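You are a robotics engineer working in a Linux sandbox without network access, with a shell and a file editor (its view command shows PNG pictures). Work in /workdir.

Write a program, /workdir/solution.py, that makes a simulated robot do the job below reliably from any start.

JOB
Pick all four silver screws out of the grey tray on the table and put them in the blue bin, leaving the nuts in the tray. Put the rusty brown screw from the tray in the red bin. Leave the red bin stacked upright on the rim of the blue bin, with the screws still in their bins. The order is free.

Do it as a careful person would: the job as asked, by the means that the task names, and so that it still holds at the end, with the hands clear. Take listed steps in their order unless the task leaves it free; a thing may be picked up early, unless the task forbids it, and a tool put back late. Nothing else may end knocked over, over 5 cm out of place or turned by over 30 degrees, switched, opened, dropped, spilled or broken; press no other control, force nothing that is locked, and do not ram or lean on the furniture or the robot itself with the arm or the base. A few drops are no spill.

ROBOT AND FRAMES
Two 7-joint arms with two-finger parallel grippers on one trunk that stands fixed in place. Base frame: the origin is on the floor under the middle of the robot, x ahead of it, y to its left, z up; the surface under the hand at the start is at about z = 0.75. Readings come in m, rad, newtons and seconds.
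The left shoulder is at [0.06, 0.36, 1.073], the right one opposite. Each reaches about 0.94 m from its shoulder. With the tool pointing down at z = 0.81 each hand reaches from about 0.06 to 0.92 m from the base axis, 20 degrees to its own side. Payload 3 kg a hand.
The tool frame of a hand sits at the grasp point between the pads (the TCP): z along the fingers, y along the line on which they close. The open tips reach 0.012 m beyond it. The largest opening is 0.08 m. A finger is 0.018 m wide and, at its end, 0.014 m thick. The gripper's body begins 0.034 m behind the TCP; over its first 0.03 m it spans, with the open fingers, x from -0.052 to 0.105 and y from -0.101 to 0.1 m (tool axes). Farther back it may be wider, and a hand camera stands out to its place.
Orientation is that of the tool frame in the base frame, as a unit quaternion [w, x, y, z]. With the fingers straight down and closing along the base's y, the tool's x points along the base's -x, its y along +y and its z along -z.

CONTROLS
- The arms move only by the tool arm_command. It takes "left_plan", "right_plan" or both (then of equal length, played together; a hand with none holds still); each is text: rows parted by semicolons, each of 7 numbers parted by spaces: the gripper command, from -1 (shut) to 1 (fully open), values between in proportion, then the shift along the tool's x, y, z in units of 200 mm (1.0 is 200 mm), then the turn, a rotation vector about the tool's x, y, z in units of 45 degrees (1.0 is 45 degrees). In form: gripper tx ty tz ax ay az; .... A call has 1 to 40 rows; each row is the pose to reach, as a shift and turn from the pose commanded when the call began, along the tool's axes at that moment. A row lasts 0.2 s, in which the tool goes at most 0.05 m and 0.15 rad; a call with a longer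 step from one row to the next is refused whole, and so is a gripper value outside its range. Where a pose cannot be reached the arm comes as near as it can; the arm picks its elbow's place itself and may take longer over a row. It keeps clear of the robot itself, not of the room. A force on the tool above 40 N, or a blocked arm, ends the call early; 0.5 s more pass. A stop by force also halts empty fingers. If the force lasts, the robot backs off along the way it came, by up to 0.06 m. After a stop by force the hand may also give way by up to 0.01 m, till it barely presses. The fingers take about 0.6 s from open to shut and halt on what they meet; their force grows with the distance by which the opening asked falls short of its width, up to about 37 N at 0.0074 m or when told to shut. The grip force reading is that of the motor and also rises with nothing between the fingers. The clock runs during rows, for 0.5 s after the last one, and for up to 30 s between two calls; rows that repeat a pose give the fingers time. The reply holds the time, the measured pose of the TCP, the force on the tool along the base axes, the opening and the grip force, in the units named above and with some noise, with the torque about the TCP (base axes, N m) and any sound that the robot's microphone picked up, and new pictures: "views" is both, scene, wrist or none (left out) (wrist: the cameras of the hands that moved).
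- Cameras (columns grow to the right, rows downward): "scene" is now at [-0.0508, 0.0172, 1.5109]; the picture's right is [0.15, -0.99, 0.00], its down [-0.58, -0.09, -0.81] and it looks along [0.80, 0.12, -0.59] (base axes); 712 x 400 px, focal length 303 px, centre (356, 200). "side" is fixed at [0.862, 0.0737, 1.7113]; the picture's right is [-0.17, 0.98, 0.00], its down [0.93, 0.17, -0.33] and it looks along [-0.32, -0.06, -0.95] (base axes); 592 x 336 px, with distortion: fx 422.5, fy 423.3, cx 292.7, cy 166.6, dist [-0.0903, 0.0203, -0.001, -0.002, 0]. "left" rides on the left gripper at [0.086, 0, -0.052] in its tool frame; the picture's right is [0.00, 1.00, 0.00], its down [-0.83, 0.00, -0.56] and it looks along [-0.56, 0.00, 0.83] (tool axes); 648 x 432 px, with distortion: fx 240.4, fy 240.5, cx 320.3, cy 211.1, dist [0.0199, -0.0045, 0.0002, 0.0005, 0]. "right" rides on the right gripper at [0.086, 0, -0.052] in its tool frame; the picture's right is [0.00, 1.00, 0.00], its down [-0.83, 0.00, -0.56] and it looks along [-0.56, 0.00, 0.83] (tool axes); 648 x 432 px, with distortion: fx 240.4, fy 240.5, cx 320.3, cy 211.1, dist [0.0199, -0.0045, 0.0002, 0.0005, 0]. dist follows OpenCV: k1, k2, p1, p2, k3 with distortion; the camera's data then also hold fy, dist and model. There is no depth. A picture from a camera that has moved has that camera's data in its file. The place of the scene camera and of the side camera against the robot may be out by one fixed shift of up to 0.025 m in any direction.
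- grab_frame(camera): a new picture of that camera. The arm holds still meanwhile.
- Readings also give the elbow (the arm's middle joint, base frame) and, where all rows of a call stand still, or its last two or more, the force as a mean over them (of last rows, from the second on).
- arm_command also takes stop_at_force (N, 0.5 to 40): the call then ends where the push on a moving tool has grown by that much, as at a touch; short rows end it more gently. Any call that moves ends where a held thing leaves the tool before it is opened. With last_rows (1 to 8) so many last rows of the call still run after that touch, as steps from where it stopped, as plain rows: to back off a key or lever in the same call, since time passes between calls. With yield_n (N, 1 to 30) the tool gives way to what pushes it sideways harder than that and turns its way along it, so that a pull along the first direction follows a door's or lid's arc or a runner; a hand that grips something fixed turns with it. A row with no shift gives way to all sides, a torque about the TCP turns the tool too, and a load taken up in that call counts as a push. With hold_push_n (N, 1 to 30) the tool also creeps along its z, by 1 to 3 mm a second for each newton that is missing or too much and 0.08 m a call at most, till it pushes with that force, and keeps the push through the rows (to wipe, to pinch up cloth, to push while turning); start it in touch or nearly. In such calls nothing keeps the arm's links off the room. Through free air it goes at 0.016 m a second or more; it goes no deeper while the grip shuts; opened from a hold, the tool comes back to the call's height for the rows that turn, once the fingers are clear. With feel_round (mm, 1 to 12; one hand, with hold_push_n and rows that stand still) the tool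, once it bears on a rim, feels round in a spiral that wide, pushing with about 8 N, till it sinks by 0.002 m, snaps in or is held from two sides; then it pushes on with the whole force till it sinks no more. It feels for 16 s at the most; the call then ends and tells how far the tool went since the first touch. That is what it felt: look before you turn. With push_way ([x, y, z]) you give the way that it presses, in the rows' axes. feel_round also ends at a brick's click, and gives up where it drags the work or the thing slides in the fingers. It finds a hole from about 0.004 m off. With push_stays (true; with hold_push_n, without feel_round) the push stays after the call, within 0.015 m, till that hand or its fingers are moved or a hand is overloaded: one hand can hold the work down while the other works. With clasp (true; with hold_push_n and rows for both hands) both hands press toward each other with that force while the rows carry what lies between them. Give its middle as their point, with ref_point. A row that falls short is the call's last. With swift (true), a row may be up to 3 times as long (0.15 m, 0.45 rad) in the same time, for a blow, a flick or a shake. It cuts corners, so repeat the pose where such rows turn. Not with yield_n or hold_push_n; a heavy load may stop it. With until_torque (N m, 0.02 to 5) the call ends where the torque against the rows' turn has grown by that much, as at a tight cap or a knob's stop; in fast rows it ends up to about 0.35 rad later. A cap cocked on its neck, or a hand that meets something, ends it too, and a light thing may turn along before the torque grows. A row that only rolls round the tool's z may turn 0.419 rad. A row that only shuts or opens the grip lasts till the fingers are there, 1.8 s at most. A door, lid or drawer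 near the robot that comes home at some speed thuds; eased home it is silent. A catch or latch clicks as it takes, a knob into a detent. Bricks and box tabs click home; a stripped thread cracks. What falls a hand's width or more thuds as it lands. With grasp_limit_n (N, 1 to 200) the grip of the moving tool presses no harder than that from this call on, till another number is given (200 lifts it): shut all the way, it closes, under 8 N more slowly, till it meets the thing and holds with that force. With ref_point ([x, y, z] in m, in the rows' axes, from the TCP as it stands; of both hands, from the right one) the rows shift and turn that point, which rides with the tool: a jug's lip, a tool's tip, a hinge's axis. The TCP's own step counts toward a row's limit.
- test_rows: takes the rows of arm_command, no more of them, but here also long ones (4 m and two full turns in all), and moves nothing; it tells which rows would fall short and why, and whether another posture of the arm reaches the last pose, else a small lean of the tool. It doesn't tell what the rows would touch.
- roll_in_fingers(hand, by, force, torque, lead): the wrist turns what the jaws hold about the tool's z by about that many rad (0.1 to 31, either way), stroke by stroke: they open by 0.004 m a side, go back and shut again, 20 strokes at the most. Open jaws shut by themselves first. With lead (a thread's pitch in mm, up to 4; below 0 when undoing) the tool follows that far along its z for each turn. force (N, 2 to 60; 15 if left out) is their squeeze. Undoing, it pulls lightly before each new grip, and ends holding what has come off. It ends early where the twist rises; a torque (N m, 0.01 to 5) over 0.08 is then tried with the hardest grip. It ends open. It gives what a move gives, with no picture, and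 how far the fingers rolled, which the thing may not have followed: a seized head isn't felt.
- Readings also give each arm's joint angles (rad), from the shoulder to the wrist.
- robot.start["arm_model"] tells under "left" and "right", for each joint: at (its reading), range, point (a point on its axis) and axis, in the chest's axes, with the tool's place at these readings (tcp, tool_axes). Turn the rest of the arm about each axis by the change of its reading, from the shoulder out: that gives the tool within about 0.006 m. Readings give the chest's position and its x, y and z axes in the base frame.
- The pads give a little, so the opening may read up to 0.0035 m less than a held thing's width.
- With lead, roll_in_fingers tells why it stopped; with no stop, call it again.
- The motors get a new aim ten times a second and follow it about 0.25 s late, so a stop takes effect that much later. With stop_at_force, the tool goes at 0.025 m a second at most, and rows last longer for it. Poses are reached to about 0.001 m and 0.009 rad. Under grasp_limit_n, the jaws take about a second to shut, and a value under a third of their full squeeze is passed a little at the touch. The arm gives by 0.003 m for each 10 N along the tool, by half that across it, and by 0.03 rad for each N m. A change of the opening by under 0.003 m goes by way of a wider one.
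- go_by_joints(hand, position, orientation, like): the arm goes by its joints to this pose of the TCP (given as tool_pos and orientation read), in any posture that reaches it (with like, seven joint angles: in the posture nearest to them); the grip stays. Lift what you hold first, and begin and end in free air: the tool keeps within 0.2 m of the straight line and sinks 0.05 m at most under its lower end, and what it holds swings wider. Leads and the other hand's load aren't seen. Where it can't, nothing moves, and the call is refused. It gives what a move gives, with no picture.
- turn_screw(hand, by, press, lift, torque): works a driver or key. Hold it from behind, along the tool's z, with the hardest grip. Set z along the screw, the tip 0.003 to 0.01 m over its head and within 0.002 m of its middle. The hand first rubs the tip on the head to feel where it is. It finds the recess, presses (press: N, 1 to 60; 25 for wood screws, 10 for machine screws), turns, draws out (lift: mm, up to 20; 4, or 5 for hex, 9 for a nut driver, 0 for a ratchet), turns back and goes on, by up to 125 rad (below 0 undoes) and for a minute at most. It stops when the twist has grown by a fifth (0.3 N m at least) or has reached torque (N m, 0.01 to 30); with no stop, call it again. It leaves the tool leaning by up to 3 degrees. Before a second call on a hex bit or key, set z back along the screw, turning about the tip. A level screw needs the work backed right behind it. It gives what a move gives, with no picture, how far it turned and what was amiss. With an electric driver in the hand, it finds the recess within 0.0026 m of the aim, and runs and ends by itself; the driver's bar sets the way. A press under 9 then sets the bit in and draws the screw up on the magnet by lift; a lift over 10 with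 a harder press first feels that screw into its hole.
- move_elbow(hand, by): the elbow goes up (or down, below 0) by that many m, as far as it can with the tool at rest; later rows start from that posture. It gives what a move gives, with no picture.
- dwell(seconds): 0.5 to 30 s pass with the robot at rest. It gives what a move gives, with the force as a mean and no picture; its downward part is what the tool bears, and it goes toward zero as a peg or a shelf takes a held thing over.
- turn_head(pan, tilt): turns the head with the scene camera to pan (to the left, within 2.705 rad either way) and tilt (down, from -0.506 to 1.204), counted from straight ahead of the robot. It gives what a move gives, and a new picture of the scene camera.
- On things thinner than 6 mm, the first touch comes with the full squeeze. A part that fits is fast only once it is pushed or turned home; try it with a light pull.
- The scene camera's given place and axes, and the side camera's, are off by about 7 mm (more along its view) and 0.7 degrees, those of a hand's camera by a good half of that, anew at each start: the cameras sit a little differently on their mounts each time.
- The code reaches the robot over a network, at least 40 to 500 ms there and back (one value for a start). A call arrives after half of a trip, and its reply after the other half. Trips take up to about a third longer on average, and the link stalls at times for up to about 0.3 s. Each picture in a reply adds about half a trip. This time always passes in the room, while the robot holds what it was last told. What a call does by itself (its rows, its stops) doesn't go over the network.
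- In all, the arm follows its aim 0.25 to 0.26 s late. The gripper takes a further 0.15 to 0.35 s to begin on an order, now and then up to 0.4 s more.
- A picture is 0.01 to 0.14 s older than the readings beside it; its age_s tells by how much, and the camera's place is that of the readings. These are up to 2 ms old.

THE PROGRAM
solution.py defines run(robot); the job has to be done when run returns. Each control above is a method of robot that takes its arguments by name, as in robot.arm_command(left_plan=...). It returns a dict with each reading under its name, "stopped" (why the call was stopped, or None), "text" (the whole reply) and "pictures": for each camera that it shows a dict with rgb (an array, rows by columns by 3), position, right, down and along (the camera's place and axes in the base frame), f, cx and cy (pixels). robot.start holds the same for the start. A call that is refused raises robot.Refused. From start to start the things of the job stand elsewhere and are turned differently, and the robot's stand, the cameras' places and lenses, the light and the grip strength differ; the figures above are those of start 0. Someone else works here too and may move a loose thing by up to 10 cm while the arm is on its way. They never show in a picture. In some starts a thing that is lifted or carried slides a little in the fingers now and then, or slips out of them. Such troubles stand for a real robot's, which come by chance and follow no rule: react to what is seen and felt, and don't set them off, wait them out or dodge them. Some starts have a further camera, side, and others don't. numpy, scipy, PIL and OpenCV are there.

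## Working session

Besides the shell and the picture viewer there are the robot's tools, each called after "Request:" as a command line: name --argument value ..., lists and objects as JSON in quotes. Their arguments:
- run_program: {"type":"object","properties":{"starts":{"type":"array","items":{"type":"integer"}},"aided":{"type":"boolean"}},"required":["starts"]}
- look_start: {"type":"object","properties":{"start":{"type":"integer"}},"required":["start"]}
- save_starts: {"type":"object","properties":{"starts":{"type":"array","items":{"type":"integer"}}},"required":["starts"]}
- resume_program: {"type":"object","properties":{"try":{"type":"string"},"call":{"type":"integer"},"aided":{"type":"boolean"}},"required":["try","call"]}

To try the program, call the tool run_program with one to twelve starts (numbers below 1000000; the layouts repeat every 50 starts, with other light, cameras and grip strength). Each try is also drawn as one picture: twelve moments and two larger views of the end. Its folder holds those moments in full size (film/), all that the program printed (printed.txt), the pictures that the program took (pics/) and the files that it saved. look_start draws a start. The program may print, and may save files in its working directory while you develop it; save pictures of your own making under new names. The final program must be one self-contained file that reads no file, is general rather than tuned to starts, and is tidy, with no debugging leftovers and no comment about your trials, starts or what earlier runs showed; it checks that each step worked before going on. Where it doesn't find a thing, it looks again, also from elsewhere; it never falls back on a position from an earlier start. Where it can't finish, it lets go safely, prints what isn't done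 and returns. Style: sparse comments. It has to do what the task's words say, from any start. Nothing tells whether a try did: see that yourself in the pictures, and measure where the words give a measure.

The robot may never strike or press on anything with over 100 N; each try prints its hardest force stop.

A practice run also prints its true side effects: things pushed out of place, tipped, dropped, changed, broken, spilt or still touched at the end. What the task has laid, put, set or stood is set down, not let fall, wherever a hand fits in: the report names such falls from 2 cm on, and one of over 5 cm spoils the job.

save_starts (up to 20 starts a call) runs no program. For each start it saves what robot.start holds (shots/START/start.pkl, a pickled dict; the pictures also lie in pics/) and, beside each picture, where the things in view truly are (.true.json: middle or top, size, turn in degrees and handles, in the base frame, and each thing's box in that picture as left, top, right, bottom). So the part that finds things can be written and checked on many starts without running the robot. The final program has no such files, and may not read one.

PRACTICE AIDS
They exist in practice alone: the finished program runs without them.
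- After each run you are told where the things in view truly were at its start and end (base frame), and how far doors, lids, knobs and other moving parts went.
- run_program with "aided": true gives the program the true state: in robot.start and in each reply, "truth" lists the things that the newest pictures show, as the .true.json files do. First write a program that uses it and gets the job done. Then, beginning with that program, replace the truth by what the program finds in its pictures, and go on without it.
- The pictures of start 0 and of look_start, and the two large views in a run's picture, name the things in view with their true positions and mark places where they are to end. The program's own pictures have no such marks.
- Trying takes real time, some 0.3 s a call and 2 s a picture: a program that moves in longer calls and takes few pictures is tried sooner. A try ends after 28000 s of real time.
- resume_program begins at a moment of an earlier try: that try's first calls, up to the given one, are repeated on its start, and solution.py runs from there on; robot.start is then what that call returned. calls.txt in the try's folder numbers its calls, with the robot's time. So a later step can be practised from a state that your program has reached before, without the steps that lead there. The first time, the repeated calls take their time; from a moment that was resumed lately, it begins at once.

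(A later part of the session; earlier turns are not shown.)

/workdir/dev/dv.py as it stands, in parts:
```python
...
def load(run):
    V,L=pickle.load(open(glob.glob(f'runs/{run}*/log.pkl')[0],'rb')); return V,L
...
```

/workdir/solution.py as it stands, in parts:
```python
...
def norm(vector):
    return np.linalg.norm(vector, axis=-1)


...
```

```bash
cd /workdir && sed -n 50,68p runs/049_start42/calls.txt | cut -c1-330; tail -c +7000 runs/049_start42/trace.txt | cut -c1-220 | grep -v "find \|learn_tilt" | head -120; ls runs/049_start42/pics | head -60; cat dev/wrap.py | head -80
```

```text
50 110.7 s test_rows
51 118.0 s arm_command
52 118.3 s grab_frame
53 120.5 s move_elbow
54 120.9 s test_rows
55 124.8 s arm_command
56 125.1 s grab_frame
57 131.2 s move_elbow
58 131.6 s test_rows
59 132.0 s test_rows
60 138.7 s arm_command
61 139.0 s grab_frame
62 140.7 s move_elbow
63 141.1 s test_rows
64 144.9 s arm_command
65 145.3 s grab_frame
66 147.5 s move_elbow
67 147.9 s test_rows
68 153.3 s arm_command
.4]
    set_grip right (0.0190) -> 0.0193
[369s] pick (lying/silver/0@[ 0.792 -0.26 ]:0.75)
    plan_pick  (lying/silver/0@[ 0.792 -0.26 ]:0.75) -> (right, hold(open 0.016, along -0.006))
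    scan (v32, v33) nuts 3 | standing/silver/0@[ 0.759 -0.288]:0.86 err 0.9 | lying/silver/0@[ 0.792 -0.259]:0.77 err 0.8
    plan_pick  (lying/silver/0@[ 0.792 -0.259]:0.77) -> (right, hold(open 0.016, along -0.006))
    scan (v34) nuts 0 | lying/silver/0@[ 0.794 -0.259]:0.82 err 1.6
    feel right ([ 0.7865 -0.2589  0.8236] yaw 180.0 p/r -0.0/-1.5) -> True at [ 0.7863 -0.2595  0.8272] yaw 179.9 p/r 0.0/-1.7 F [-1.2, -0.3, 0.9]
    set_grip right (0, 7) -> 0.0049
    set_grip right (0) -> 0.0044
[402s] set_down (right)
    feel right ([ 0.3947 -0.1533  0.751 ] yaw -150.0 p/r -0.1/-1.8) -> True at [ 0.3954 -0.1528  0.7628] yaw -149.9 p/r 0.2/-1.6 F [-0.2, 0.0, 0.1]
    set_grip right (0.0220) -> 0.0227
[421s] pick (lying/silver/30@[ 0.4  -0.15]:1.00)
    plan_pick  (lying/silver/30@[ 0.4  -0.15]:1.00) -> (left, hold(open 0.016, along -0.006))
    scan (v36, v37) nuts 0 | lying/silver/30@[ 0.401 -0.15 ]:0.80 err 0.5
    plan_pick  (lying/silver/30@[ 0.401 -0.15 ]:0.80) -> (left, hold(open 0.016, along -0.006))
    scan (v38) nuts 0 | lying/silver/30@[ 0.401 -0.15 ]:0.78 err 0.5
    feel left ([ 0.3958 -0.153   0.759 ] yaw 30.0 p/r -0.0/0.0) -> True at [ 0.3951 -0.1527  0.7622] yaw 30.1 p/r -0.2/0.2 F [0.3, -0.7, 0.6]
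    set_grip left (0, 7) -> 0.0049
    set_grip left (0) -> 0.0049
[469s] deposit (left, blue bin)
    refine blue bin (v40) step [-0.1271  0.2287  0.      0.      0.      1.4858] share 0.89
    feel left ([0.883  0.154  0.7853] yaw 163.4 p/r 20.0/-0.0, 3) -> False at [0.883  0.1532 0.7855] yaw 163.4 p/r 19.9/0.1 F [0.3, -0.1, -0.2]
    set_grip left (0.0220) -> 0.0222
    change (v39, v41) 211
[503s] pick (standing/silver/0@[ 0.759 -0.288]:0.86)
    plan_pick  (standing/silver/0@[ 0.759 -0.288]:0.86) -> (right, hold(open 0.022, along -0.008))
    scan (v42, v43) nuts 0 | standing/silver/0@[ 0.759 -0.289]:0.86 err 0.9
    plan_pick  (standing/silver/0@[ 0.759 -0.289]:0.86) -> (right, hold(open 0.022, along -0.008))
    scan (v44) nuts 0 | standing/silver/0@[ 0.759 -0.289]:0.89 err 0.9
    feel right ([ 0.7597 -0.289   0.8357] yaw -45.0 p/r -0.0/1.5) -> False at [ 0.759  -0.2899  0.8344] yaw -45.1 p/r 0.0/1.5 F [0.4, -0.4, -0.6]
    set_grip right (0, 7) -> 0.0055
    set_grip right (0) -> 0.0049
[544s] set_down (right)
    feel right ([ 0.3997 -0.1508  0.7587] yaw -30.0 p/r 0.0/1.5) -> True at [ 0.3994 -0.1496  0.7703] yaw -30.0 p/r -0.1/1.6 F [-0.4, -0.5, 0.2]
    set_grip right (0.0220) -> 0.0218
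[563s] pick (standing/silver/15@[ 0.4  -0.15]:1.00)
    plan_pick  (standing/silver/15@[ 0.4  -0.15]:1.00) -> (left, hold(open 0.022, along -0.008))
    scan (v46, v47) nuts 0 | standing/silver/0@[ 0.4  -0.15]:0.85 err 1.0
    plan_pick  (standing/silver/0@[ 0.4  -0.15]:0.85) -> (left, hold(open 0.022, along -0.008))
    scan (v48) nuts 0 | standing/silver/0@[ 0.399 -0.15 ]:0.87 err 0.0
    feel left ([ 0.3993 -0.1504  0.771 ] yaw 120.0 p/r -0.0/0.0) -> False at [ 0.3988 -0.1501  0.7706] yaw 120.1 p/r 0.1/-0.1 F [-1.6, -0.4, -0.3]
    set_grip left (0, 7) -> 0.0055
    set_grip left (0) -> 0.0049
[611s] deposit (left, blue bin)
    refine blue bin (v50) step [0.1786 0.1333 0.     0.     0.     1.4341] share 0.90
    feel left ([0.8829 0.1542 0.7853] yaw 163.4 p/r 20.0/-0.0, 3) -> False at [0.8841 0.1541 0.7849] yaw 163.4 p/r 19.9/-0.0 F [0.8, 0.3, -1.3]
    set_grip left (0.0220) -> 0.0216
    change (v49, v51) 204
[646s] pick (standing/silver/0@[ 0.699 -0.17 ]:0.81)
    plan_pick  (standing/silver/0@[ 0.699 -0.17 ]:0.81) -> (left, hold(open 0.022, along -0.008))
    scan (v52, v53) nuts 0 | lying/rusty/0@[ 0.687 -0.228]:0.90 err 0.8 | standing/silver/0@[ 0.699 -0.169]:0.88 err 0.9
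    plan_pick  (standing/silver/0@[ 0.699 -0.169]:0.88) -> (left, hold(open 0.022, along -0.008))
    scan (v54) nuts 0 | standing/silver/0@[ 0.699 -0.169]:0.90 err 0.9
    feel left ([ 0.697  -0.168   0.8408] yaw 90.0 p/r 6.0/11.9) -> False at [ 0.6957 -0.1678  0.841 ] yaw 89.9 p/r 6.2/12.0 F [-1.6, 0.9, 0.2]
    set_grip left (0, 7) -> 0.0053
    set_grip left (0) -> 0.0046
[679s] deposit (left, blue bin)
    refine blue bin (v56) step [ 0.3038  0.4721  0.      0.      0.     -0.0273] share 0.89
    feel left ([0.8788 0.1406 0.7881] yaw 163.3 p/r 20.0/-7.5, 3) -> False at [0.878  0.1402 0.7878] yaw 163.4 p/r 20.0/-7.6 F [-0.2, -0.1, -0.8]
    set_grip left (0.0220) -> 0.0214
    change (v55, v57) 182
[712s] pick (lying/silver/0@[ 0.611 -0.215]:0.68)
    plan_pick  (lying/silver/0@[ 0.611 -0.215]:0.68) -> (left, hold(open 0.016, along -0.009000000000000001))
    scan (v58, v59) nuts 0 | lying/silver/0@[ 0.612 -0.213]:0.82 err 0.7
    plan_pick  (lying/silver/0@[ 0.612 -0.213]:0.82) -> (left, hold(open 0.016, along -0.009000000000000001))
    scan (v60) nuts 0 | 
the screw has moved
[733s] survey (silver)
    scan (v61, v62, v63) nuts 9 | lying/rusty/0@[ 0.687 -0.229]:0.85 err 1.0 | lying/silver/0@[ 0.611 -0.214]:0.75 err 1.0
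[765s] pick (lying/silver/0@[ 0.611 -0.214]:0.75)
    plan_pick  (lying/silver/0@[ 0.611 -0.214]:0.75) -> (left, hold(open 0.016, along -0.006))
    scan (v64, v65) nuts 0 | lying/silver/0@[ 0.613 -0.214]:0.80 err 1.6
    plan_pick  (lying/silver/0@[ 0.613 -0.214]:0.80) -> (left, hold(open 0.016, along -0.006))
    scan (v66) nuts 0 | 
the screw has moved
[811s] survey (silver)
    scan (v67, v68, v69) nuts 9 | lying/rusty/0@[ 0.687 -0.229]:0.85 err 1.0 | lying/silver/0@[ 0.611 -0.214]:0.75 err 1.0
[846s] pick (lying/silver/0@[ 0.611 -0.214]:0.75)
    plan_pick  (lying/silver/0@[ 0.611 -0.214]:0.75) -> (left, hold(open 0.016, along -0.009000000000000001))
    scan (v70, v71) nuts 0 | lying/silver/0@[ 0.612 -0.213]:0.78 err 0.8
    plan_pick  (lying/silver/0@[ 0.612 -0.213]:0.78) -> (left, hold(open 0.016, along -0.009000000000000001))
    scan (v72) nuts 0 | lying/silver/0@[ 0.612 -0.213]:0.79 err 0.8
    feel left ([ 0.6035 -0.2123  0.8236] yaw -0.0 p/r -0.0/1.5) -> True at [ 0.6033 -0.2123  0.8272] yaw 0.1 p/r -0.2/1.4 F [-0.5, 0.4, -0.6]
    set_grip left (0, 7) -> 0.0048
    set_grip left (0) -> 0.0048
[899s] deposit (left, blue bin)
    refine blue bin (v74) step [0.0041 0.2678 0.     0.     0.     0.038 ] share 0.91
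    feel left ([0.8787 0.1405 0.7881] yaw 163.3 p/r 20.0/-7.5, 3) -> False at [0.8801 0.1404 0.7875] yaw 163.5 p/r 19.9/-7.5 F [0.8, -0.1, -0.2]
    set_grip left (0.0220) -> 0.0222
    change (v73, v75) 216
[931s] pick (lying/rusty/0@[ 0.687 -0.229]:0.85)
    plan_pick  (lying/rusty/0@[ 0.687 -0.229]:0.85) -> (right, hold(open 0.016, along -0.006))
    scan (v76, v77) nuts 0 | lying/rusty/0@[ 0.688 -0.228]:0.88 err 0.8
    plan_pick  (lying/rusty/0@[ 0.688 -0.228]:0.88) -> (right, hold(open 0.016, along -0.006))
    scan (v78) nuts 0 | lying/rusty/0@[ 0.689 -0.229]:0.89 err 1.7
    feel right ([ 0.6825 -0.2286  0.823 ] yaw 180.0 p/r -0.0/0.0) -> True at [ 0.6815 -0.2288  0.8266] yaw 180.0 p/r 0.1/0.1 F [0.0, -0.1, 0.3]
    set_grip right (0, 7) -> 0.0051
    set_grip right (0) -> 0.0051
[975s] deposit (right, red bin)
    refine red bin (v80) step [0.0439 1.7246 0.     0.     0.     0.7104] share 0.86
    feel right ([0.4457 0.101  0.7778] yaw -17.9 p/r 10.0/7.9, 3) -> False at [0.446  0.1021 0.7782] yaw -17.7 p/r 9.7/7.8 F [0.6, 0.1, -0.2]
    set_grip right (0.0220) -> 0.0222
    change (v79, v81) 244
[1008s] stack ()
[1050s] take_red (left, ..., ((poses, 0.0300), (poses, 0.0100)))
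    refine red bin (v86) step [-0.111  -0.0946  0.      0.      0.     -0.1674] share 1.00
    feel left ([0.394  0.0822 0.801 ] yaw 71.9 p/r 0.0/0.0, 3) -> False at [0.3946 0.0812 0.8013] yaw 72.0 p/r 0.0/-0.2 F [-0.5, 0.1, -0.2]
    set_grip left (0, 7) -> 0.008
    set_grip left (0) -> 0.008
    pinch  (left, red bin, poses, ..., ((poses, 0.0300), (poses, 0.0100))) -> [-0.0127  0.0432  0.0514] yaw -0.0 p/r -0.1/0.0
[1070s] place_red (left)
      #495 TRUTH red parts bin [0.438, 0.08, 0.787] 162.0 -> [0.773, 0.228, 0.89] -45.0 tilt 0
      #500 TRUTH red parts bin [0.773, 0.228, 0.89] -45.0 -> [0.87, 0.122, 0.861] 163.0 tilt 5
         blue [0.869, 0.12, 0.787] 163.0 0         red  [0.87, 0.122, 0.861] 163.0 5
    feel left ([0.8229 0.1232 0.8661] yaw 73.6 p/r -0.1/5.0, 2) -> True at [0.8231 0.1234 0.8705] yaw 73.4 p/r -0.1/5.1 F [-0.4, 0.4, 0.3]
      #503 TRUTH red parts bin [0.87, 0.122, 0.861] 163.0 -> [0.864, 0.124, 0.863] 164.0 tilt 5
         blue [0.867, 0.121, 0.787] 164.0 0         red  [0.864, 0.124, 0.863] 164.0 5
    feel left ([0.8176 0.1248 0.8725] yaw 73.6 p/r -0.1/5.0, 6) -> False at [0.8173 0.1247 0.8728] yaw 73.9 p/r -0.1/5.0 F [1.0, -0.1, -0.9]
000_left.json
000_left.png
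000_right.json
000_right.png
000_scene.json
000_scene.png
000_side.json
000_side.png
001_left.json
001_left.png
002_right.json
002_right.png
011_scene.json
011_scene.png
016_left.json
016_left.png
021_left.json
021_left.png
026_scene.json
026_scene.png
031_left.json
031_left.png
036_left.json
036_left.png
041_scene.json
041_scene.png
046_right.json
046_right.png
051_right.json
051_right.png
056_right.json
056_right.png
066_left.json
066_left.png
071_left.json
071_left.png
078_left.json
078_left.png
082_left.json
082_left.png
087_left.json
087_left.png
093_left.json
093_left.png
109_left.json
109_left.png
114_left.json
114_left.png
122_right.json
122_right.png
127_right.json
127_right.png
131_right.json
131_right.png
149_left.json
149_left.png
153_left.json
153_left.png
157_left.json
157_left.png


# ======== practice wrapper (not part of the final program)
import pickle, time, traceback
np.set_printoptions(suppress=True, linewidth=170, precision=4)
LOG, TRUTH, CLOCK = [], {"now": [], "last": {}}, [0.0]


def _pack(v):
    return dict(png=cv2.imencode(".png", v.rgb.astype(np.uint8))[1], p=v.pose.p, R=v.pose.R, focal=v.focal, centre=v.centre,
                dist=v.dist, covered=np.packbits(v.covered), truth=v.truth)


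class Spy:
    def __init__(self, robot):
        self.robot, self.start, self.Refused, self.n = robot, robot.start, robot.Refused, 0

    def __getattr__(self, name):
        def call(**kw):
            self.n += 1
            if self.n > 750:
                raise RuntimeError("practice cap on calls")
            r = getattr(self.robot, name)(**kw)
            if name == "arm_command":
                side = "left" if "left_plan" in kw else "right"
                LOG.append(("move", self.n, side, r[side + "_tool_pos"], r[side + "_orientation"], r[side + "_joint angles"], r[side + "_elbow"], r[side + "_opening"], r[side + "_wrist_force"], r["text"][:r["text"].find("time_s")], kw[side + "_plan"].split(";")[-1], r["stopped"]))
            CLOCK[0] = r.get("time_s", CLOCK[0])
            if r.get("stopped") and "as much as was asked" not in r["stopped"]:
                print(f"      #{self.n} STOP {r['stopped'][:150]}")
            for line in r["text"].split("\n"):
                if "sound" in line.lower():
                    print(f"      #{self.n} {line[:150]}")
            if name == "test_rows" and "fall short" in r["text"]:
                print(f"      #{self.n} test_rows {r['text'][:200]}")
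            if r.get("pictures") and "truth" in r:
                TRUTH["now"] = r["truth"]
                for t in r["truth"]:
                    if t["name"] in ("red parts bin", "blue parts bin", "grey tray", "rusty screw"):
                        old = TRUTH["last"].get(t["name"])
                        if old and (norm(np.subtract(old["centre"], t["centre"])) > 0.0025 or abs(old["yaw"] - t["yaw"]) > 2) and t["name"] != "rusty screw":
                            print(f"      #{self.n} TRUTH {t['name']} {old['centre']} {old['yaw']} -> {t['centre']} {t['yaw']} tilt {t['tilt']}")
                        TRUTH["last"][t["name"]] = t
            return r
        return call


_view_init = View.__init__
def _init(self, *a, **k):
    _view_init(self, *a, **k)
    self.truth = TRUTH["now"]
    self.index = len(VIEWS)
    VIEWS.append(_pack(self))
VIEWS = []
View.__init__ = _init


def _show(x):
    if isinstance(x, Part):
        return f"{x.form}/{x.colour}/{round(x.yaw / DEG)}@{x.spot[:2].round(3)}:{x.score:.2f}"
    if isinstance(x, Arm):
        return x.side
    if isinstance(x, Box):
        return x.name
    if isinstance(x, Pose) and x.p.ndim > 1:
        return "poses"
    if isinstance(x, Pose):
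        return f"{x.p.round(4)} yaw {np.degrees(np.arctan2(x.R[1, 0], x.R[0, 0])):.1f} p/r {np.degrees(np.arcsin(-x.R[2, 0])):.1f}/{np.degrees(np.arcsin(x.R[2, 1])):.1f}"
    if isinstance(x, Hold):
        return f"hold(open {x.opening}, along {x.along})"
    if isinstance(x, (tuple, list)):
        return "(" + ", ".join(_show(y) for y in x[:8]) + ")"
    if isinstance(x, View):
        return f"v{x.index}"
    if isinstance(x, np.ndarray):
        return str(x.round(4)) if x.size < 7 else "..."
    return f"{x:.4f}" if isinstance(x, float) else str(x)[:30]


def _trace(cls, name, result=True, after=None):
    if not hasattr(cls, name):
```

```bash
cd /workdir && cat src/d_motion.py; sed -n 300,315p src/e_job.py
```

```text
# ---------------------------------------------------------------- room and arms

class Ground:
    """Heights over the table: the boxes, the small parts, and whatever has not been seen to be free."""

    CORNER, CELL, SIZE, COARSE = np.array([-0.1, -0.88]), 2 * MM, (640, 880), 4

    def __init__(self):
        index = np.moveaxis(np.indices(self.SIZE), 0, -1)
        self.cells = np.dstack([self.CORNER + (index + 0.5) * self.CELL, np.full(self.SIZE, TABLE)])
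        self.coarse = self.cells[self.COARSE // 2::self.COARSE, self.COARSE // 2::self.COARSE]
        # Right before the robot there is room to move, though not for certain a table to put things on.
        self.unknown = np.where(self.coarse[..., 0] < 0.3, TABLE + 2 * MM, TALL)
        self.build([], [])

    def carve(self, view, boxes):
        """A ray that reaches the wood, or a known box, has crossed free air."""
        free = view.wood
        boxes = sorted(boxes, key=lambda box: box.pose.p[2] + box.top)
        for z in np.arange(TABLE, TALL, 0.015):
            while boxes and boxes[0].pose.p[2] + boxes[0].top <= z + MM:
                free = free | (view.draw(boxes.pop(0).placed()) & ~view.covered)
            sure = morph(morph(free, cv2.MORPH_CLOSE, 2), cv2.MORPH_ERODE, 2)
            higher = self.unknown > z
            seen = sample(sure, view.project(self.coarse[higher] + UP * (z - TABLE))) > 0.9
            self.unknown[higher] = np.where(seen, z, self.unknown[higher])

    def lose(self, box):
        """The box may now be anywhere near its last place."""
        near = box.covers(self.coarse, 0.1)
        self.unknown[near] = np.maximum(self.unknown[near], box.pose.p[2] + box.top)
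        box.pose = None

    def clear(self, box, margin):
        self.unknown[box.covers(self.coarse, margin)] = TABLE

    def build(self, boxes, parts):
        for box in boxes:
            self.clear(box, 6 * MM)
        for part in parts:
            self.unknown[norm(self.coarse - part.spot) < 0.03] = TABLE
        height = np.kron(cv2.dilate(self.unknown, disc(1)), np.ones((self.COARSE, self.COARSE)))
        for box in boxes:
            under = box.covers(self.cells)
            u, v, _ = box.pose.local(self.cells[under]).T
            top = box.pose.apply(np.column_stack([u, v, box.relief(u, v)]))[:, 2]
            height[under] = np.maximum(height[under], top)
        height = cv2.dilate(height, disc(1))
        for part in parts:
            points = np.vstack(part.pieces)
            under = fill(self.SIZE, [((points[:, :2] - self.CORNER) / self.CELL - 0.5)[:, ::-1]])
            height[under] = np.maximum(height[under], points[:, 2].max())
        self.tight, self.wide = (cv2.dilate(height.astype(np.float32), disc(cells)) for cells in (1, 8))

    def at(self, points, wide=False):
        i, j = (np.clip((points[..., k] - self.CORNER[k]) / self.CELL, 0, self.SIZE[k] - 1).astype(int) for k in (0, 1))
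        return (self.wide if wide else self.tight)[i, j]

    def clearance(self, poses, cloud, wide=False):
        """How far each pose can sink before a point of the cloud touches."""
        gaps = [np.zeros(0)]
        for first in range(0, len(poses.p), 1000):
            points = poses[first:first + 1000].apply(cloud)
            gaps.append((points[..., 2] - self.at(points, wide)).min(axis=1))
        return np.concatenate(gaps)


class Arm:
    WRIST_BEHIND, WRIST_ASIDE, LENGTH, ROOMY, ACROSS = 0.207, 0.088, 0.714, 0.4, 0.28
    SLOW = 14 * MM
    # Passes over the tray and the bins even if they have been moved.
    CRUISE = TABLE + TRAY_RIM + TIP + 0.02

    def __init__(self, robot, side, ground):
        self.robot, self.side, self.ground = robot, side, ground
        self.sign = 1 if side == "left" else -1
        model = robot.start["arm_model"][side]
        self.shoulder = np.add(robot.start["chest position"], model["point"][0])
        self.spin_range = model["range"][6]
        self.read(robot.start)
        self.aim, self.grip = self.tool, self.opening
        self.load, self.rest = NOTHING, None
        self.mount, self.tilts = SAME, 0
        self.blocked = []

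    def read(self, reply):
        w, x, y, z = reply[self.side + "_orientation"]
        self.tool = Pose(reply[self.side + "_tool_pos"], Rotation.from_quat([x, y, z, w]).as_matrix())
        self.opening = reply[self.side + "_opening"]

    def holds(self):
        return self.rest is not None and self.opening > EMPTY

    def picture(self):
        return self.robot.grab_frame(camera=self.side)["pictures"][self.side]

    def calibrate(self):
        best = 0.0
        for _ in range(3):
            mount, share = Pads().mount(self.picture(), self.tool, self.opening)
            if share > max(best, 0.6):
                self.mount, best = mount, share
            if share > 0.9:
                return
            self.park()
        raise Trouble(f"the {self.side} camera does not show the finger pads well")

    def learn_tilt(self, angles):
        self.tilts += 1
        self.mount = self.mount @ tilt_about_pads(angles / self.tilts)

    def view(self):
        own = fingers(self.opening) + [grid((-30, 18), (-100, 100), (-34, -36)) * MM, self.load]
        return View(self.picture(), self.mount, [self.tool.apply(piece) for piece in own])

    def cloud(self, opening=None):
        return np.vstack([HAND, self.load] + fingers(max(self.grip, self.opening) if opening is None else opening))

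    def chart(self, poses):
        """The wrist's bearing and distance from the shoulder, the tool's height and lean, the last joint's angle."""
        pointing = poses.R[..., 2]
        axis = np.cross(-UP, pointing)
        lean = axis * (np.arccos(np.clip(-pointing[..., 2], -1, 1)) / np.maximum(norm(axis), 1e-9))[..., None]
        flat = turn(-lean) @ poses.R @ DOWN
        wrist = poses.p - self.WRIST_BEHIND * pointing - self.shoulder
        bearing, middle = np.arctan2(wrist[..., 1], wrist[..., 0]), np.mean(self.spin_range)
        spin = middle + wrap(self.sign * (np.arctan2(flat[..., 1, 0], flat[..., 0, 0]) - bearing) - middle)
        return np.stack([bearing, norm(wrist[..., :2]), poses.p[..., 2], lean[..., 0], lean[..., 1], spin], axis=-1)

    def unchart(self, way):
        bearing, radius, height, *lean, spin = way.T
        R = turn(np.column_stack([*lean, 0 * spin])) @ attitudes(bearing + self.sign * spin)
        p = self.shoulder + about(UP, bearing) @ X * radius[:, None] + self.WRIST_BEHIND * R[..., 2]
        return Pose(np.column_stack([p[:, :2], height]), R)

    def strain(self, poses):
        """A cost for coming near the arm's limits or a pose that it has failed at; infinite beyond the limits."""
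        pointing = poses.R[..., 2]
        wrist = poses.p - self.WRIST_BEHIND * pointing - self.shoulder
        along = (wrist * pointing).sum(axis=-1)
        spare = self.LENGTH - np.hypot(along, norm(np.cross(wrist, pointing)) - self.WRIST_ASIDE)
        spin = self.chart(poses)[..., 5]
        spare_spin = np.minimum(spin - self.spin_range[0], self.spin_range[1] - spin) - 0.15
        cost = 3 * np.exp(-np.abs(spare) / 0.008) + 3 * np.exp(-np.abs(spare_spin) / 0.3)
        cost += (np.maximum(self.ROOMY - norm(wrist), 0) / 0.04) ** 2
        cost += (np.maximum(-self.sign * poses.p[..., 1] - self.ACROSS, 0) / 0.06) ** 2
        cost += sum(5 * likeness(poses, pose) for pose in self.blocked)
        return np.where((spare > 0) & (spare_spin > 0), cost, np.inf)

    def effort(self, poses):
        return self.strain(poses) + 0.2 * np.abs(self.chart(poses)[..., 5] - self.chart(self.aim)[5])

    def route(self, start, goal, margin=0.02):
        """A way round the shoulder that keeps the hand and its load above the ground."""
        ends = self.chart(start), self.chart(goal)
        count = 3 * int(max(np.abs(ends[1] - ends[0]) / [0.04, 0.025, 1, 0.11, 0.11, 0.11]) + 1)
        way, steps = np.linspace(*ends, count + 1), np.arange(count + 1)
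        outward = np.minimum(ends[0][1] + 0.01 * steps, ends[1][1] + 0.01 * steps[::-1])
        way[:, 1] = np.maximum(way[:, 1], np.minimum(outward, self.ROOMY))
        needed = way[:, 2] - self.ground.clearance(self.unchart(way), self.cloud(), wide=True) + margin
        apart = np.abs(np.subtract.outer(steps, steps))
        needed = (needed - 0.01 * np.maximum(apart - 3, 0)).max(axis=1)
        way[:, 2] = np.maximum(way[:, 2], np.maximum(needed, self.CRUISE))
        corners = [start, *self.unchart(way[::3]), goal]
        return [pose for a, b in zip(corners, corners[1:]) for pose in line(a, b)]

    def plan(self, poses):
        steps = np.array([self.aim.step_to(pose) for pose in poses])
        for before, step in zip(steps[:, 3:], steps[1:, 3:]):
            if norm(step - before) > np.pi:
                step *= 1 - 2 * np.pi / norm(step)
        grip = np.clip(self.grip / 0.04 - 1, -1, 1)
        rows = (" ".join(f"{n:.5f}" for n in (grip, *step)) for step in steps / np.repeat([0.2, 45 * DEG], 3))
        return {self.side + "_plan": ";".join(rows)}

    def reaches(self, goal, height):
        poses = self.route(self.aim, goal.shifted(UP * height)) + [goal]
        thinned = poses[::-1][::len(poses) // 40 + 1][::-1]
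        return "fall short" not in self.robot.test_rows(**self.plan(thinned))["text"]

    def follow(self, poses, **options):
        """Go through the poses; tells whether the hand touched something on the way."""
        for first in range(0, len(poses), 40):
            rows = poses[first:first + 40]
            reply = self.robot.arm_command(**self.plan(rows), **options)
            self.read(reply)
            stopped = reply["stopped"] or ""
            error, way = rows[-1].step_to(self.tool), norm(rows[-1].p - self.aim.p)
            short = stopped or norm(error[:3]) > 5 * MM + 0.015 * way or norm(error[3:]) > 0.04
            self.aim = self.tool if short else rows[-1].nudged(error * (way + 0.07) / (way + 0.2))
            if self.rest and "left the tool" in stopped:
                self.set_grip(0)
            if self.rest and not self.holds():
                raise Trouble("the load slipped out of the fingers")
            if "as much as was asked" in stopped:
                return True
            if short:
                self.blocked.append(poses[-1])
                raise Trouble(f"the {self.side} arm did not get to its goal")
        return False

    def feel(self, goal, force=2.5):
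        """Go straight toward the goal, slowly at the end; tells whether the hand touched something first.

        A touch well short of the goal counts only if it comes twice."""
        for _ in range(2):
            way = goal.p - self.aim.p
            near = goal.shifted(-way * self.SLOW / norm(way)) if norm(way) > self.SLOW else self.aim
            touched = self.follow(line(self.aim, near) + line(near, goal, MM), stop_at_force=force)
            if norm(goal.p - self.aim.p) < self.SLOW:
                break
        return touched

    def rise(self, height):
        self.follow(line(self.aim, self.aim.shifted(UP * height)))

    def set_grip(self, opening, force=200):
        self.grip = opening
        for _ in range(3):
            reply = self.robot.arm_command(**self.plan([self.aim] * 4), grasp_limit_n=force)
            self.read(reply)
            if not reply["stopped"]:
                break
            self.aim = self.tool

    def shut(self, hard=True):
        """Close gently, so that the thing can slide to the middle, then squeeze."""
        self.set_grip(0, 7)
        if hard:
            self.set_grip(0)

    def freeing(self):
        return max(SCREW_OPENING, self.opening + 9 * MM)

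    def unload(self):
        self.load, self.rest = NOTHING, None

    def release(self, opening, height):
        self.unload()
        self.set_grip(opening)
        self.rise(height)

    def hover(self, goals, cost, height=0.0, later=()):
        """Go to `height` over the cheapest goal whose later poses are in reach too; returns that goal's index."""
        self.read(self.robot.move_elbow(hand=self.side, by=0.3))
        cost = np.array(cost, float)
        for _ in range(min(np.isfinite(cost).sum(), 20)):
            best = cost.argmin()
            for poses, above in ((goals, height), *later):
                if not self.reaches(poses[best], above):
                    self.blocked.append(poses[best])
                    cost += 5 * likeness(poses, poses[best])
                    cost[best] = np.inf
                    break
            else:
                self.follow(self.route(self.aim, goals[best].shifted(UP * height)))
                return best
        raise Trouble(f"the {self.side} arm cannot get there")

    def park(self):
        home = self.shoulder + [0.33, 0.2 * self.sign, 0.05]
        if norm(home - self.aim.p) > 0.01:
            poses = Pose(np.tile(home, (len(YAWS), 1)), attitudes(YAWS))
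            self.hover(poses, self.effort(poses))
        poses, cost = hold.poses(arm, screw)
        self.update()
        arm.grip = hold.opening
        goal = poses[arm.hover(poses, cost, 0.06)]
        close = self.scan([arm.view()], screw.spot, 0.03, [(screw.form, screw.yaw)])
        shift = min((part.spot - screw.spot for part in close), key=norm, default=X)
        if norm(shift) > 6 * MM:
            self.give_up(screw, "the screw has moved")
        # A single view is sure only across the jaws.
        across = goal.R[:, 1] * [1, 1, 0]
        shift = across * (shift @ across)
        goal = goal.shifted(shift)
        arm.follow(line(arm.aim, goal.shifted(UP * 0.03)))
        touched = arm.feel(goal if screw.form == "standing" else goal.shifted(-UP * 3 * MM))
        if not touched or arm.tool.p[2] < goal.p[2] + 3 * MM:
            if touched and not on_foam(screw.spot):
```

```bash
cd /workdir; for d in runs/04[5-9]*; do echo $d $(stat -c %y $d/solution.py | cut -c12-19) $(stat -c %y $d/film.png | cut -c12-19) $(wc -l < $d/calls.txt); done; nproc; python3 - <<'E'
import pickle, numpy as np
d = pickle.load(open('runs/049_start42/log.pkl','rb'))
print(type(d), len(d))
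L = d[0] if isinstance(d,(tuple,list)) and isinstance(d[0],list) else d.get('log') if isinstance(d,dict) else d
for e in L:
    if e[0]=='move' and 50<=e[1]<=66: print(e[1], e[2], e[3], e[4], e[6], e[8], e[9][:200], e[11])
E
grep -h "TRUTH blue" runs/*/trace.txt | awk '{print}' | python3 -c "
import sys,re,numpy as np
for l in sys.stdin:
    a=re.findall(r'\[([^\]]*)\]',l); p,q=[np.array(eval(x)) for x in a[:2]]
    if np.linalg.norm(p-q)>0.02: print(l.strip())
"; grep -l "blue bin has moved" runs/*/printed.txt
```

```text
runs/045_start40 08:47:31 00:00:00 524
runs/046_start40 09:18:42 00:00:00 479
runs/047_start14 09:45:37 00:00:00 128
runs/047_start26 09:45:36 00:00:00 120
runs/048_start42 09:56:49 00:00:00 481
runs/048_start43 09:56:49 00:00:00 273
runs/048_start44 09:56:49 00:00:00 277
runs/048_start45 09:56:48 00:00:00 282
runs/049_start42 10:26:31 00:00:00 520
2
<class 'tuple'> 2
#125 TRUTH blue parts bin [0.858, 0.184, 0.787] -28.0 -> [0.95, 0.177, 0.788] -40.0 tilt 0
#74 TRUTH blue parts bin [0.922, 0.078, 0.787] -142.0 -> [0.887, 0.089, 0.787] -142.0 tilt 0
#74 TRUTH blue parts bin [0.89, 0.123, 0.787] 32.0 -> [0.859, 0.144, 0.787] 9.0 tilt 0
#99 TRUTH blue parts bin [0.859, 0.144, 0.787] 9.0 -> [0.796, 0.143, 0.787] 4.0 tilt 0
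#121 TRUTH blue parts bin [0.796, 0.143, 0.787] 4.0 -> [0.76, 0.154, 0.787] 4.0 tilt 0
#74 TRUTH blue parts bin [0.841, 0.158, 0.787] -24.0 -> [0.802, 0.153, 0.787] -46.0 tilt 0
#113 TRUTH blue parts bin [0.802, 0.153, 0.787] -46.0 -> [0.767, 0.163, 0.787] -24.0 tilt 0
#61 TRUTH blue parts bin [0.887, 0.056, 0.787] 151.0 -> [0.903, 0.108, 0.787] 141.0 tilt 0
#87 TRUTH blue parts bin [0.903, 0.108, 0.787] 141.0 -> [0.869, 0.12, 0.787] 163.0 tilt 0
runs/020_start1/printed.txt
runs/049_start42/printed.txtTraceback (most recent call last):
  File "<stdin>", line 6, in <module>
KeyError: 0
```

```bash
cd /workdir && ls runs/049_start42/pics | grep png | sed -n 12,34p | tr '\n' ' '; sed -n 80,175p dev/wrap.py; cat src/c_parts.py
```

```text
036_left.png 041_scene.png 046_right.png 051_right.png 056_right.png 066_left.png 071_left.png 078_left.png 082_left.png 087_left.png 093_left.png 109_left.png 114_left.png 122_right.png 127_right.png 131_right.png 149_left.png 153_left.png 157_left.png 166_right.png 170_right.png 175_right.png 179_right.png     if not hasattr(cls, name):
        return
    f = getattr(cls, name)
    def g(self, *a, **k):
        if not result and name != "locate":
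            print(f"[{CLOCK[0]:.0f}s] {name} {_show(a)}")
        r = f(self, *a, **k)
        if result:
            print(f"    {name} {_show(self) if cls is not Job else ''} {_show(a)} -> {_show(r) if not after else after(self, a, r)}")
        return r
    setattr(cls, name, g)


for _n in ("survey", "pick", "deposit", "set_down", "take_red", "place_red", "stack", "locate", "move_aside", "check_stack", "slide_blue"):
    _trace(Job, _n, False)
_trace(Job, "plan_pick"); _trace(Job, "plan_slide", after=lambda s, a, r: f"{_show(r[0])} cost {r[1].min():.1f}"); _trace(Job, "pinch")
_trace(Box, "find")
_change = Bin.change
def _logged_change(self, *views):
    r = _change(self, *views)
    LOG.append(("change", self.name, [v.index for v in views], (self.pose.p, self.pose.R)))
    print(f"    change {_show(views)} {r / MM ** 2:.0f}")
    return r
Bin.change = _logged_change
_trace(Arm, "feel", after=lambda s, a, r: f"{r} at {_show(s.tool)} F {[e for e in LOG if e[0] == 'move'][-1][8]}")
_trace(Arm, "set_grip", after=lambda s, a, r: f"{s.opening}")
_trace(Arm, "calibrate", after=lambda s, a, r: f"{SAME.step_to(s.mount) * 1000}")
_trace(Arm, "learn_tilt", after=lambda s, a, r: f"{rotation_vector(s.mount.R) * 1000}")

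_follow = Arm.follow
def _logged_follow(self, poses, **k):
    try:
        return _follow(self, poses, **k)
    except Trouble:
        print(f"      SHORT {_show(poses[-1])} err {poses[-1].step_to(self.tool) * 1000} {LOG[-1][5:7] + LOG[-1][9:10]}")
        raise
    finally:
        LOG.append(("goal", self.side, poses[-1].p, poses[-1].R))
        if len(self.load) > 200 and "stop_at_force" in k:
            for t in self.robot.grab_frame(camera="scene").get("truth", []):
                if t["name"].endswith("parts bin"):
                    print("        ", t["name"][:4], t["centre"], t["yaw"], t["tilt"], end="")
            print()
Arm.follow = _logged_follow

_refine = Shape.refine
def _logged_refine(self, views, start, slack, *a, **k):
    r = _refine(self, views, start, slack, *a, **k)
    if isinstance(self, Box):
        LOG.append(("refine", self.name, [v.index for v in views], (start.p, start.R), (r[0].p, r[0].R), r[1]))
        import sys
        if sys._getframe(1).f_code.co_name != "fit":
            print(f"    refine {self.name} {_show(views)} step {start.step_to(r[0]) * 1000} share {r[1]:.2f}")
    return r
Shape.refine = _logged_refine

_check = Job.check_stack
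def _logged_check(self):
    try:
        _check(self)
    finally:
        if self.red.pose:
            print("check", (seat(self.blue, 1).step_to(self.red.pose) / np.repeat([MM, DEG], 3)).round(1), TRUTH["last"].get("red parts bin", {}).get("tilt"))
Job.check_stack = _logged_check

_scan = Job.scan
def _logged_scan(self, views, middle, radius, *a):
    parts = _scan(self, views, middle, radius, *a)
    LOG.append(("scan", [v.index for v in views], middle, radius, a, [(b.pose.p, b.pose.R) if b.pose else None for b in (self.tray, self.red, self.blue)]))
    true = [t for v in views for t in v.truth if "screw" in t["name"]]
    out = []
    for p in parts:
        if p.form != "nut":
            d = min([norm(np.subtract(t["centre"], p.pose.p)) for t in true], default=9)
            out.append(_show(p) + (f" err {d * 1000:.1f}" if d < 0.007 else " FALSE" if true or views[-1].truth else ""))
    print(f"    scan {_show(views)} nuts {sum(p.form == 'nut' for p in parts)} | " + " | ".join(out))
    return parts
Job.scan = _logged_scan

_run = run
def run(robot):
    import contextlib
    t = time.process_time()
    with open("trace.txt", "w") as f, contextlib.redirect_stdout(f):
        try:
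            _run(Spy(robot))
        except Exception:
            print(traceback.format_exc())
    print("|".join(l.strip()[:40] for l in open("trace.txt") if l[0] not in " [")[-700:])
    print("cpu", round(time.process_time() - t), "views", len(VIEWS))
    pickle.dump((VIEWS, LOG), open("log.pkl", "wb"))


# ---------------------------------------------------------------- screws and nuts

class Part:
    """A nut or a screw on a level surface; its x axis points to a screw's head."""

    SCREW = [rod((-12, 3), (8.5, 3)), rod((8.5, 5.6), (9.5, 5.6), (12, 2.5))]
    NUT, HOLE = [rod((-2.5, 5.4), (2.5, 5.4))], rod((1.5, 2.3))
    REST = {"lying": (-7.5 * DEG, 4.5 * MM), "standing": (90 * DEG, 12 * MM), "nut": (-90 * DEG, 2.5 * MM)}
    # A nut's outline fits a screw up to this share as well as the screw's own does.
    NUTLIKE = {"lying": 0.55, "standing": 0.88}

    def __init__(self, form, yaw, spot, score=0.0, colour=None):
        self.form, self.yaw, self.spot, self.score, self.colour = form, yaw, spot, score, colour
        pitch, height = self.REST[form]
        self.pose = Pose(spot + UP * height, about(UP, yaw) @ about(Y, pitch))
        self.pieces = [self.pose.apply(piece) for piece in (self.NUT if form == "nut" else self.SCREW)]
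        self.axis = self.pose.apply(np.outer(span(9 * MM, 3 * MM) * (form != "nut"), X))

    def gap(self, other):
        return norm(self.axis[:, None, :2] - other.axis[:, :2]).min()

    def template(self, view):
        """The part's picture, with mean 0 and spread 1 over a window round it, and that window's weights."""
        centre = view.project(self.spot)
        pixel = norm(view.project(self.spot + view.pose.R[:, 0] * MM) - centre)
        half = int(np.clip(32 * pixel, 8, 120))

        def draw(pieces):
            return fill((6 * half + 3,) * 2, [(view.project(piece) - centre + half) * 3 + 1 for piece in pieces])

        inside = draw(self.pieces)
        near = cv2.distanceTransform((~inside).astype(np.uint8), cv2.DIST_L2, 3) < 9 * pixel
        if self.form == "nut":
            inside &= ~draw([self.pose.apply(self.HOLE)])
        inside, near = (cv2.resize(np.float32(mask), (2 * half + 1,) * 2, interpolation=cv2.INTER_AREA)
                        for mask in (inside, near))
        shape, near = cv2.GaussianBlur(inside, (0, 0), 0.8), near / near.sum()
        shape -= (shape * near).sum()
        return shape / np.sqrt((shape ** 2 * near).sum() + 1e-6), near

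    def match(self, view, evidence, spots):
        """The correlation of the evidence with the part's picture, were the part at each of the spots."""
        shape, near = self.template(view)
        pixels, half = view.project(spots), len(shape) // 2
        low = np.clip(pixels.min(axis=0) - half - 2, 0, np.array(evidence.shape[::-1]) - 2).astype(int)
        high = np.maximum(pixels.max(axis=0) + half + 3, low + 2).astype(int)
        window = evidence[low[1]:high[1], low[0]:high[0]]
        fit, mean, power = (sample(cv2.filter2D(image, -1, kernel, borderType=cv2.BORDER_CONSTANT), pixels - low)
                            for image, kernel in ((window, shape * near), (window, near), (window ** 2, near)))
        return fit / np.sqrt(power - mean ** 2 + 0.01)


FORMS = [("nut", 0.0), ("standing", 0.0)] + [("lying", yaw) for yaw in np.arange(0, 360, 10) * DEG]
LIKELY, SURE = 0.48, 0.57


def on_foam(spot):
    return spot[2] > TABLE + FOAM / 2


def standing_out(view, foam):
    """For each colour of screw, how clearly each pixel differs that way from the surface round it."""
    r, g, b = view.detail
    silver = (np.minimum(g, b + 0.2) - 0.1) / 0.7 if foam else (b - r) / 0.45
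    return {"silver": np.clip(silver, 0, 1), "rusty": np.clip((r - g) / (0.6 if foam else 0.35), 0, 1)}


def distinct(parts, gap):
    kept = []
    for part in sorted(parts, key=lambda part: -part.score):
        if all(part.gap(other) > gap for other in kept):
            kept.append(part)
    return kept


def candidates(views, evidence, spots, shown, forms, colour):
    """Every form, at each place where it fits the evidence fairly well."""
    hints = np.array([sample(cv2.GaussianBlur(image, (0, 0), 1.5), view.project(spots + UP * 3 * MM))
                      for view, image in zip(views, evidence)])
    enough = shown.sum(axis=0) >= min(2, len(views))
    seeds = enough & ((hints * shown).sum(axis=0) > 0.35 * shown.sum(axis=0))
    for blob in blobs(morph(morph(seeds, cv2.MORPH_OPEN, 1), cv2.MORPH_DILATE, 5) & enough, 30)[:25]:
        near, weight = spots[blob], shown[:, blob]
        for form, yaw in forms:
            model = Part(form, yaw, near.mean(axis=0))
            score = sum(model.match(view, image, near) * seen
                        for view, image, seen in zip(views, evidence, weight) if seen.any()) / weight.sum(axis=0)
            while score.max() > (0.3 if form == "nut" else LIKELY):
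                best = score.argmax()
                yield Part(form, yaw, near[best], score[best], colour)
                score[norm(near - near[best]) < 8 * MM] = 0


def find_parts(views, masks, middle, radius, forms):
    """The parts on the level of `middle`, clearest first. The masks tell where each view shows that level."""
    axis = span(radius, MM)
    spots = middle + np.stack(np.meshgrid(axis, axis, [0]), axis=-1)[:, :, 0]
    shown = np.array([sample(mask, view.project(spots)) > 0.9 for view, mask in zip(views, masks)])
    images, found = [standing_out(view, on_foam(middle)) for view in views], []
    for colour in ("silver", "rusty"):
        evidence = [image[colour] * mask for image, mask in zip(images, masks)]
        found += candidates(views, evidence, spots, shown, forms, colour)
    nuts = distinct([part for part in found if part.form == "nut" and part.colour == "silver"], 8 * MM)
    screws = distinct([part for part in found if part.form != "nut"], 6 * MM)
    for screw in screws:
        rival = max((nut.score for nut in nuts if nut.gap(screw) < 5 * MM), default=0)
        screw.score -= 2.5 * max(rival - Part.NUTLIKE[screw.form] * screw.score, 0)
    screws = distinct([screw for screw in screws if screw.score > LIKELY], 6 * MM)
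    return screws + [nut for nut in nuts if all(nut.gap(screw) > 7 * MM for screw in screws)]
```

```bash
cd /workdir && python3 - <<'E'
import pickle, numpy as np
V,L = pickle.load(open('runs/049_start42/log.pkl','rb'))
for i,e in enumerate(L):
    if e[0]=='move' and 50<=e[1]<=72: print(e[1], e[2], e[3], e[4], 'elbow',e[6], 'F',e[8], e[9][:300].replace('\n',' '), e[11])
for i in range(10,17):
    print(i, V[i]['p'].round(3), [(t['name'][:8],t['centre'],t['yaw']) for t in V[i]['truth'] if 'blue parts' in t['name']])
E
python3 - <<'E'
from PIL import Image
n=['078_left','082_left','087_left','093_left','149_left','153_left','157_left']
import os
os.chdir('/workdir')
fs=sorted(f for f in os.listdir('runs/049_start42/pics') if f.endswith('png'))
print(fs[10:36])
import pickle,cv2,numpy as np
V,L = pickle.load(open('runs/049_start42/log.pkl','rb'))
im=[cv2.imdecode(V[i]['png'],1)[...,::-1] for i in (13,14,25,72)]
cv2.imwrite('v/m49.png',np.vstack([np.hstack(im[:2]),np.hstack(im[2:])]))
E
grep -n "TRUTH blue" runs/020_start1/trace.txt runs/04[5-7]*/trace.txt | cut -c1-170; grep -B6 -A3 "TRUTH blue" runs/020_start1/trace.txt | cut -c1-200 | head -30
```

```text
51 left [0.8633, 0.079, 0.9423] [0.239, 0.371, 0.892, -0.101] elbow [0.3521, 0.2757, 1.1951] F [-0.1, -0.7, 0.1]  None
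55 left [0.8548, 0.0455, 0.9416] [0.257, -0.13, 0.957, 0.036] elbow [0.3251, 0.1902, 1.1676] F [-0.5, -0.5, -0.4]  None
60 left [0.8656, 0.1092, 0.894] [0.184, 0.85, 0.49, 0.05] elbow [0.3716, 0.314, 1.1567] F [0.2, 0.2, 0.8]  None
64 left [0.8632, 0.0793, 0.9411] [0.238, 0.369, 0.893, -0.098] elbow [0.3494, 0.2729, 1.1944] F [0.0, 0.5, -0.1]  None
68 left [0.8574, 0.1084, 0.9202] [0.0, 0.992, -0.001, 0.129] elbow [0.3614, 0.2803, 1.1642] F [-0.3, 0.2, -1.1]  None
10 [ 0.815 -0.346  1.078] [('blue par', [0.887, 0.056, 0.787], 151.0)]
11 [ 0.67  -0.095  1.064] [('blue par', [0.887, 0.056, 0.787], 151.0)]
12 [0.794 0.151 0.94 ] [('blue par', [0.887, 0.056, 0.787], 151.0)]
13 [0.758 0.021 0.94 ] [('blue par', [0.887, 0.056, 0.787], 151.0)]
14 [0.899 0.196 0.931] [('blue par', [0.903, 0.108, 0.787], 141.0)]
15 [0.794 0.151 0.94 ] [('blue par', [0.903, 0.108, 0.787], 141.0)]
16 [0.929 0.107 0.99 ] [('blue par', [0.903, 0.108, 0.787], 141.0)]
['031_left.png', '036_left.png', '041_scene.png', '046_right.png', '051_right.png', '056_right.png', '066_left.png', '071_left.png', '078_left.png', '082_left.png', '087_left.png', '093_left.png', '109_left.png', '114_left.png', '122_right.png', '127_right.png', '131_right.png', '149_left.png', '153_left.png', '157_left.png', '166_right.png', '170_right.png', '175_right.png', '179_right.png', '184_right.png', '188_right.png']
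runs/046_start40/trace.txt:28:      #74 TRUTH blue parts bin [0.922, 0.078, 0.787] -142.0 -> [0.887, 0.089, 0.787] -142.0 tilt 0
runs/047_start14/trace.txt:27:      #74 TRUTH blue parts bin [0.89, 0.123, 0.787] 32.0 -> [0.859, 0.144, 0.787] 9.0 tilt 0
runs/047_start14/trace.txt:43:      #99 TRUTH blue parts bin [0.859, 0.144, 0.787] 9.0 -> [0.796, 0.143, 0.787] 4.0 tilt 0
runs/047_start14/trace.txt:56:      #121 TRUTH blue parts bin [0.796, 0.143, 0.787] 4.0 -> [0.76, 0.154, 0.787] 4.0 tilt 0
runs/047_start26/trace.txt:27:      #74 TRUTH blue parts bin [0.841, 0.158, 0.787] -24.0 -> [0.802, 0.153, 0.787] -46.0 tilt 0
runs/047_start26/trace.txt:52:      #113 TRUTH blue parts bin [0.802, 0.153, 0.787] -46.0 -> [0.767, 0.163, 0.787] -24.0 tilt 0
```

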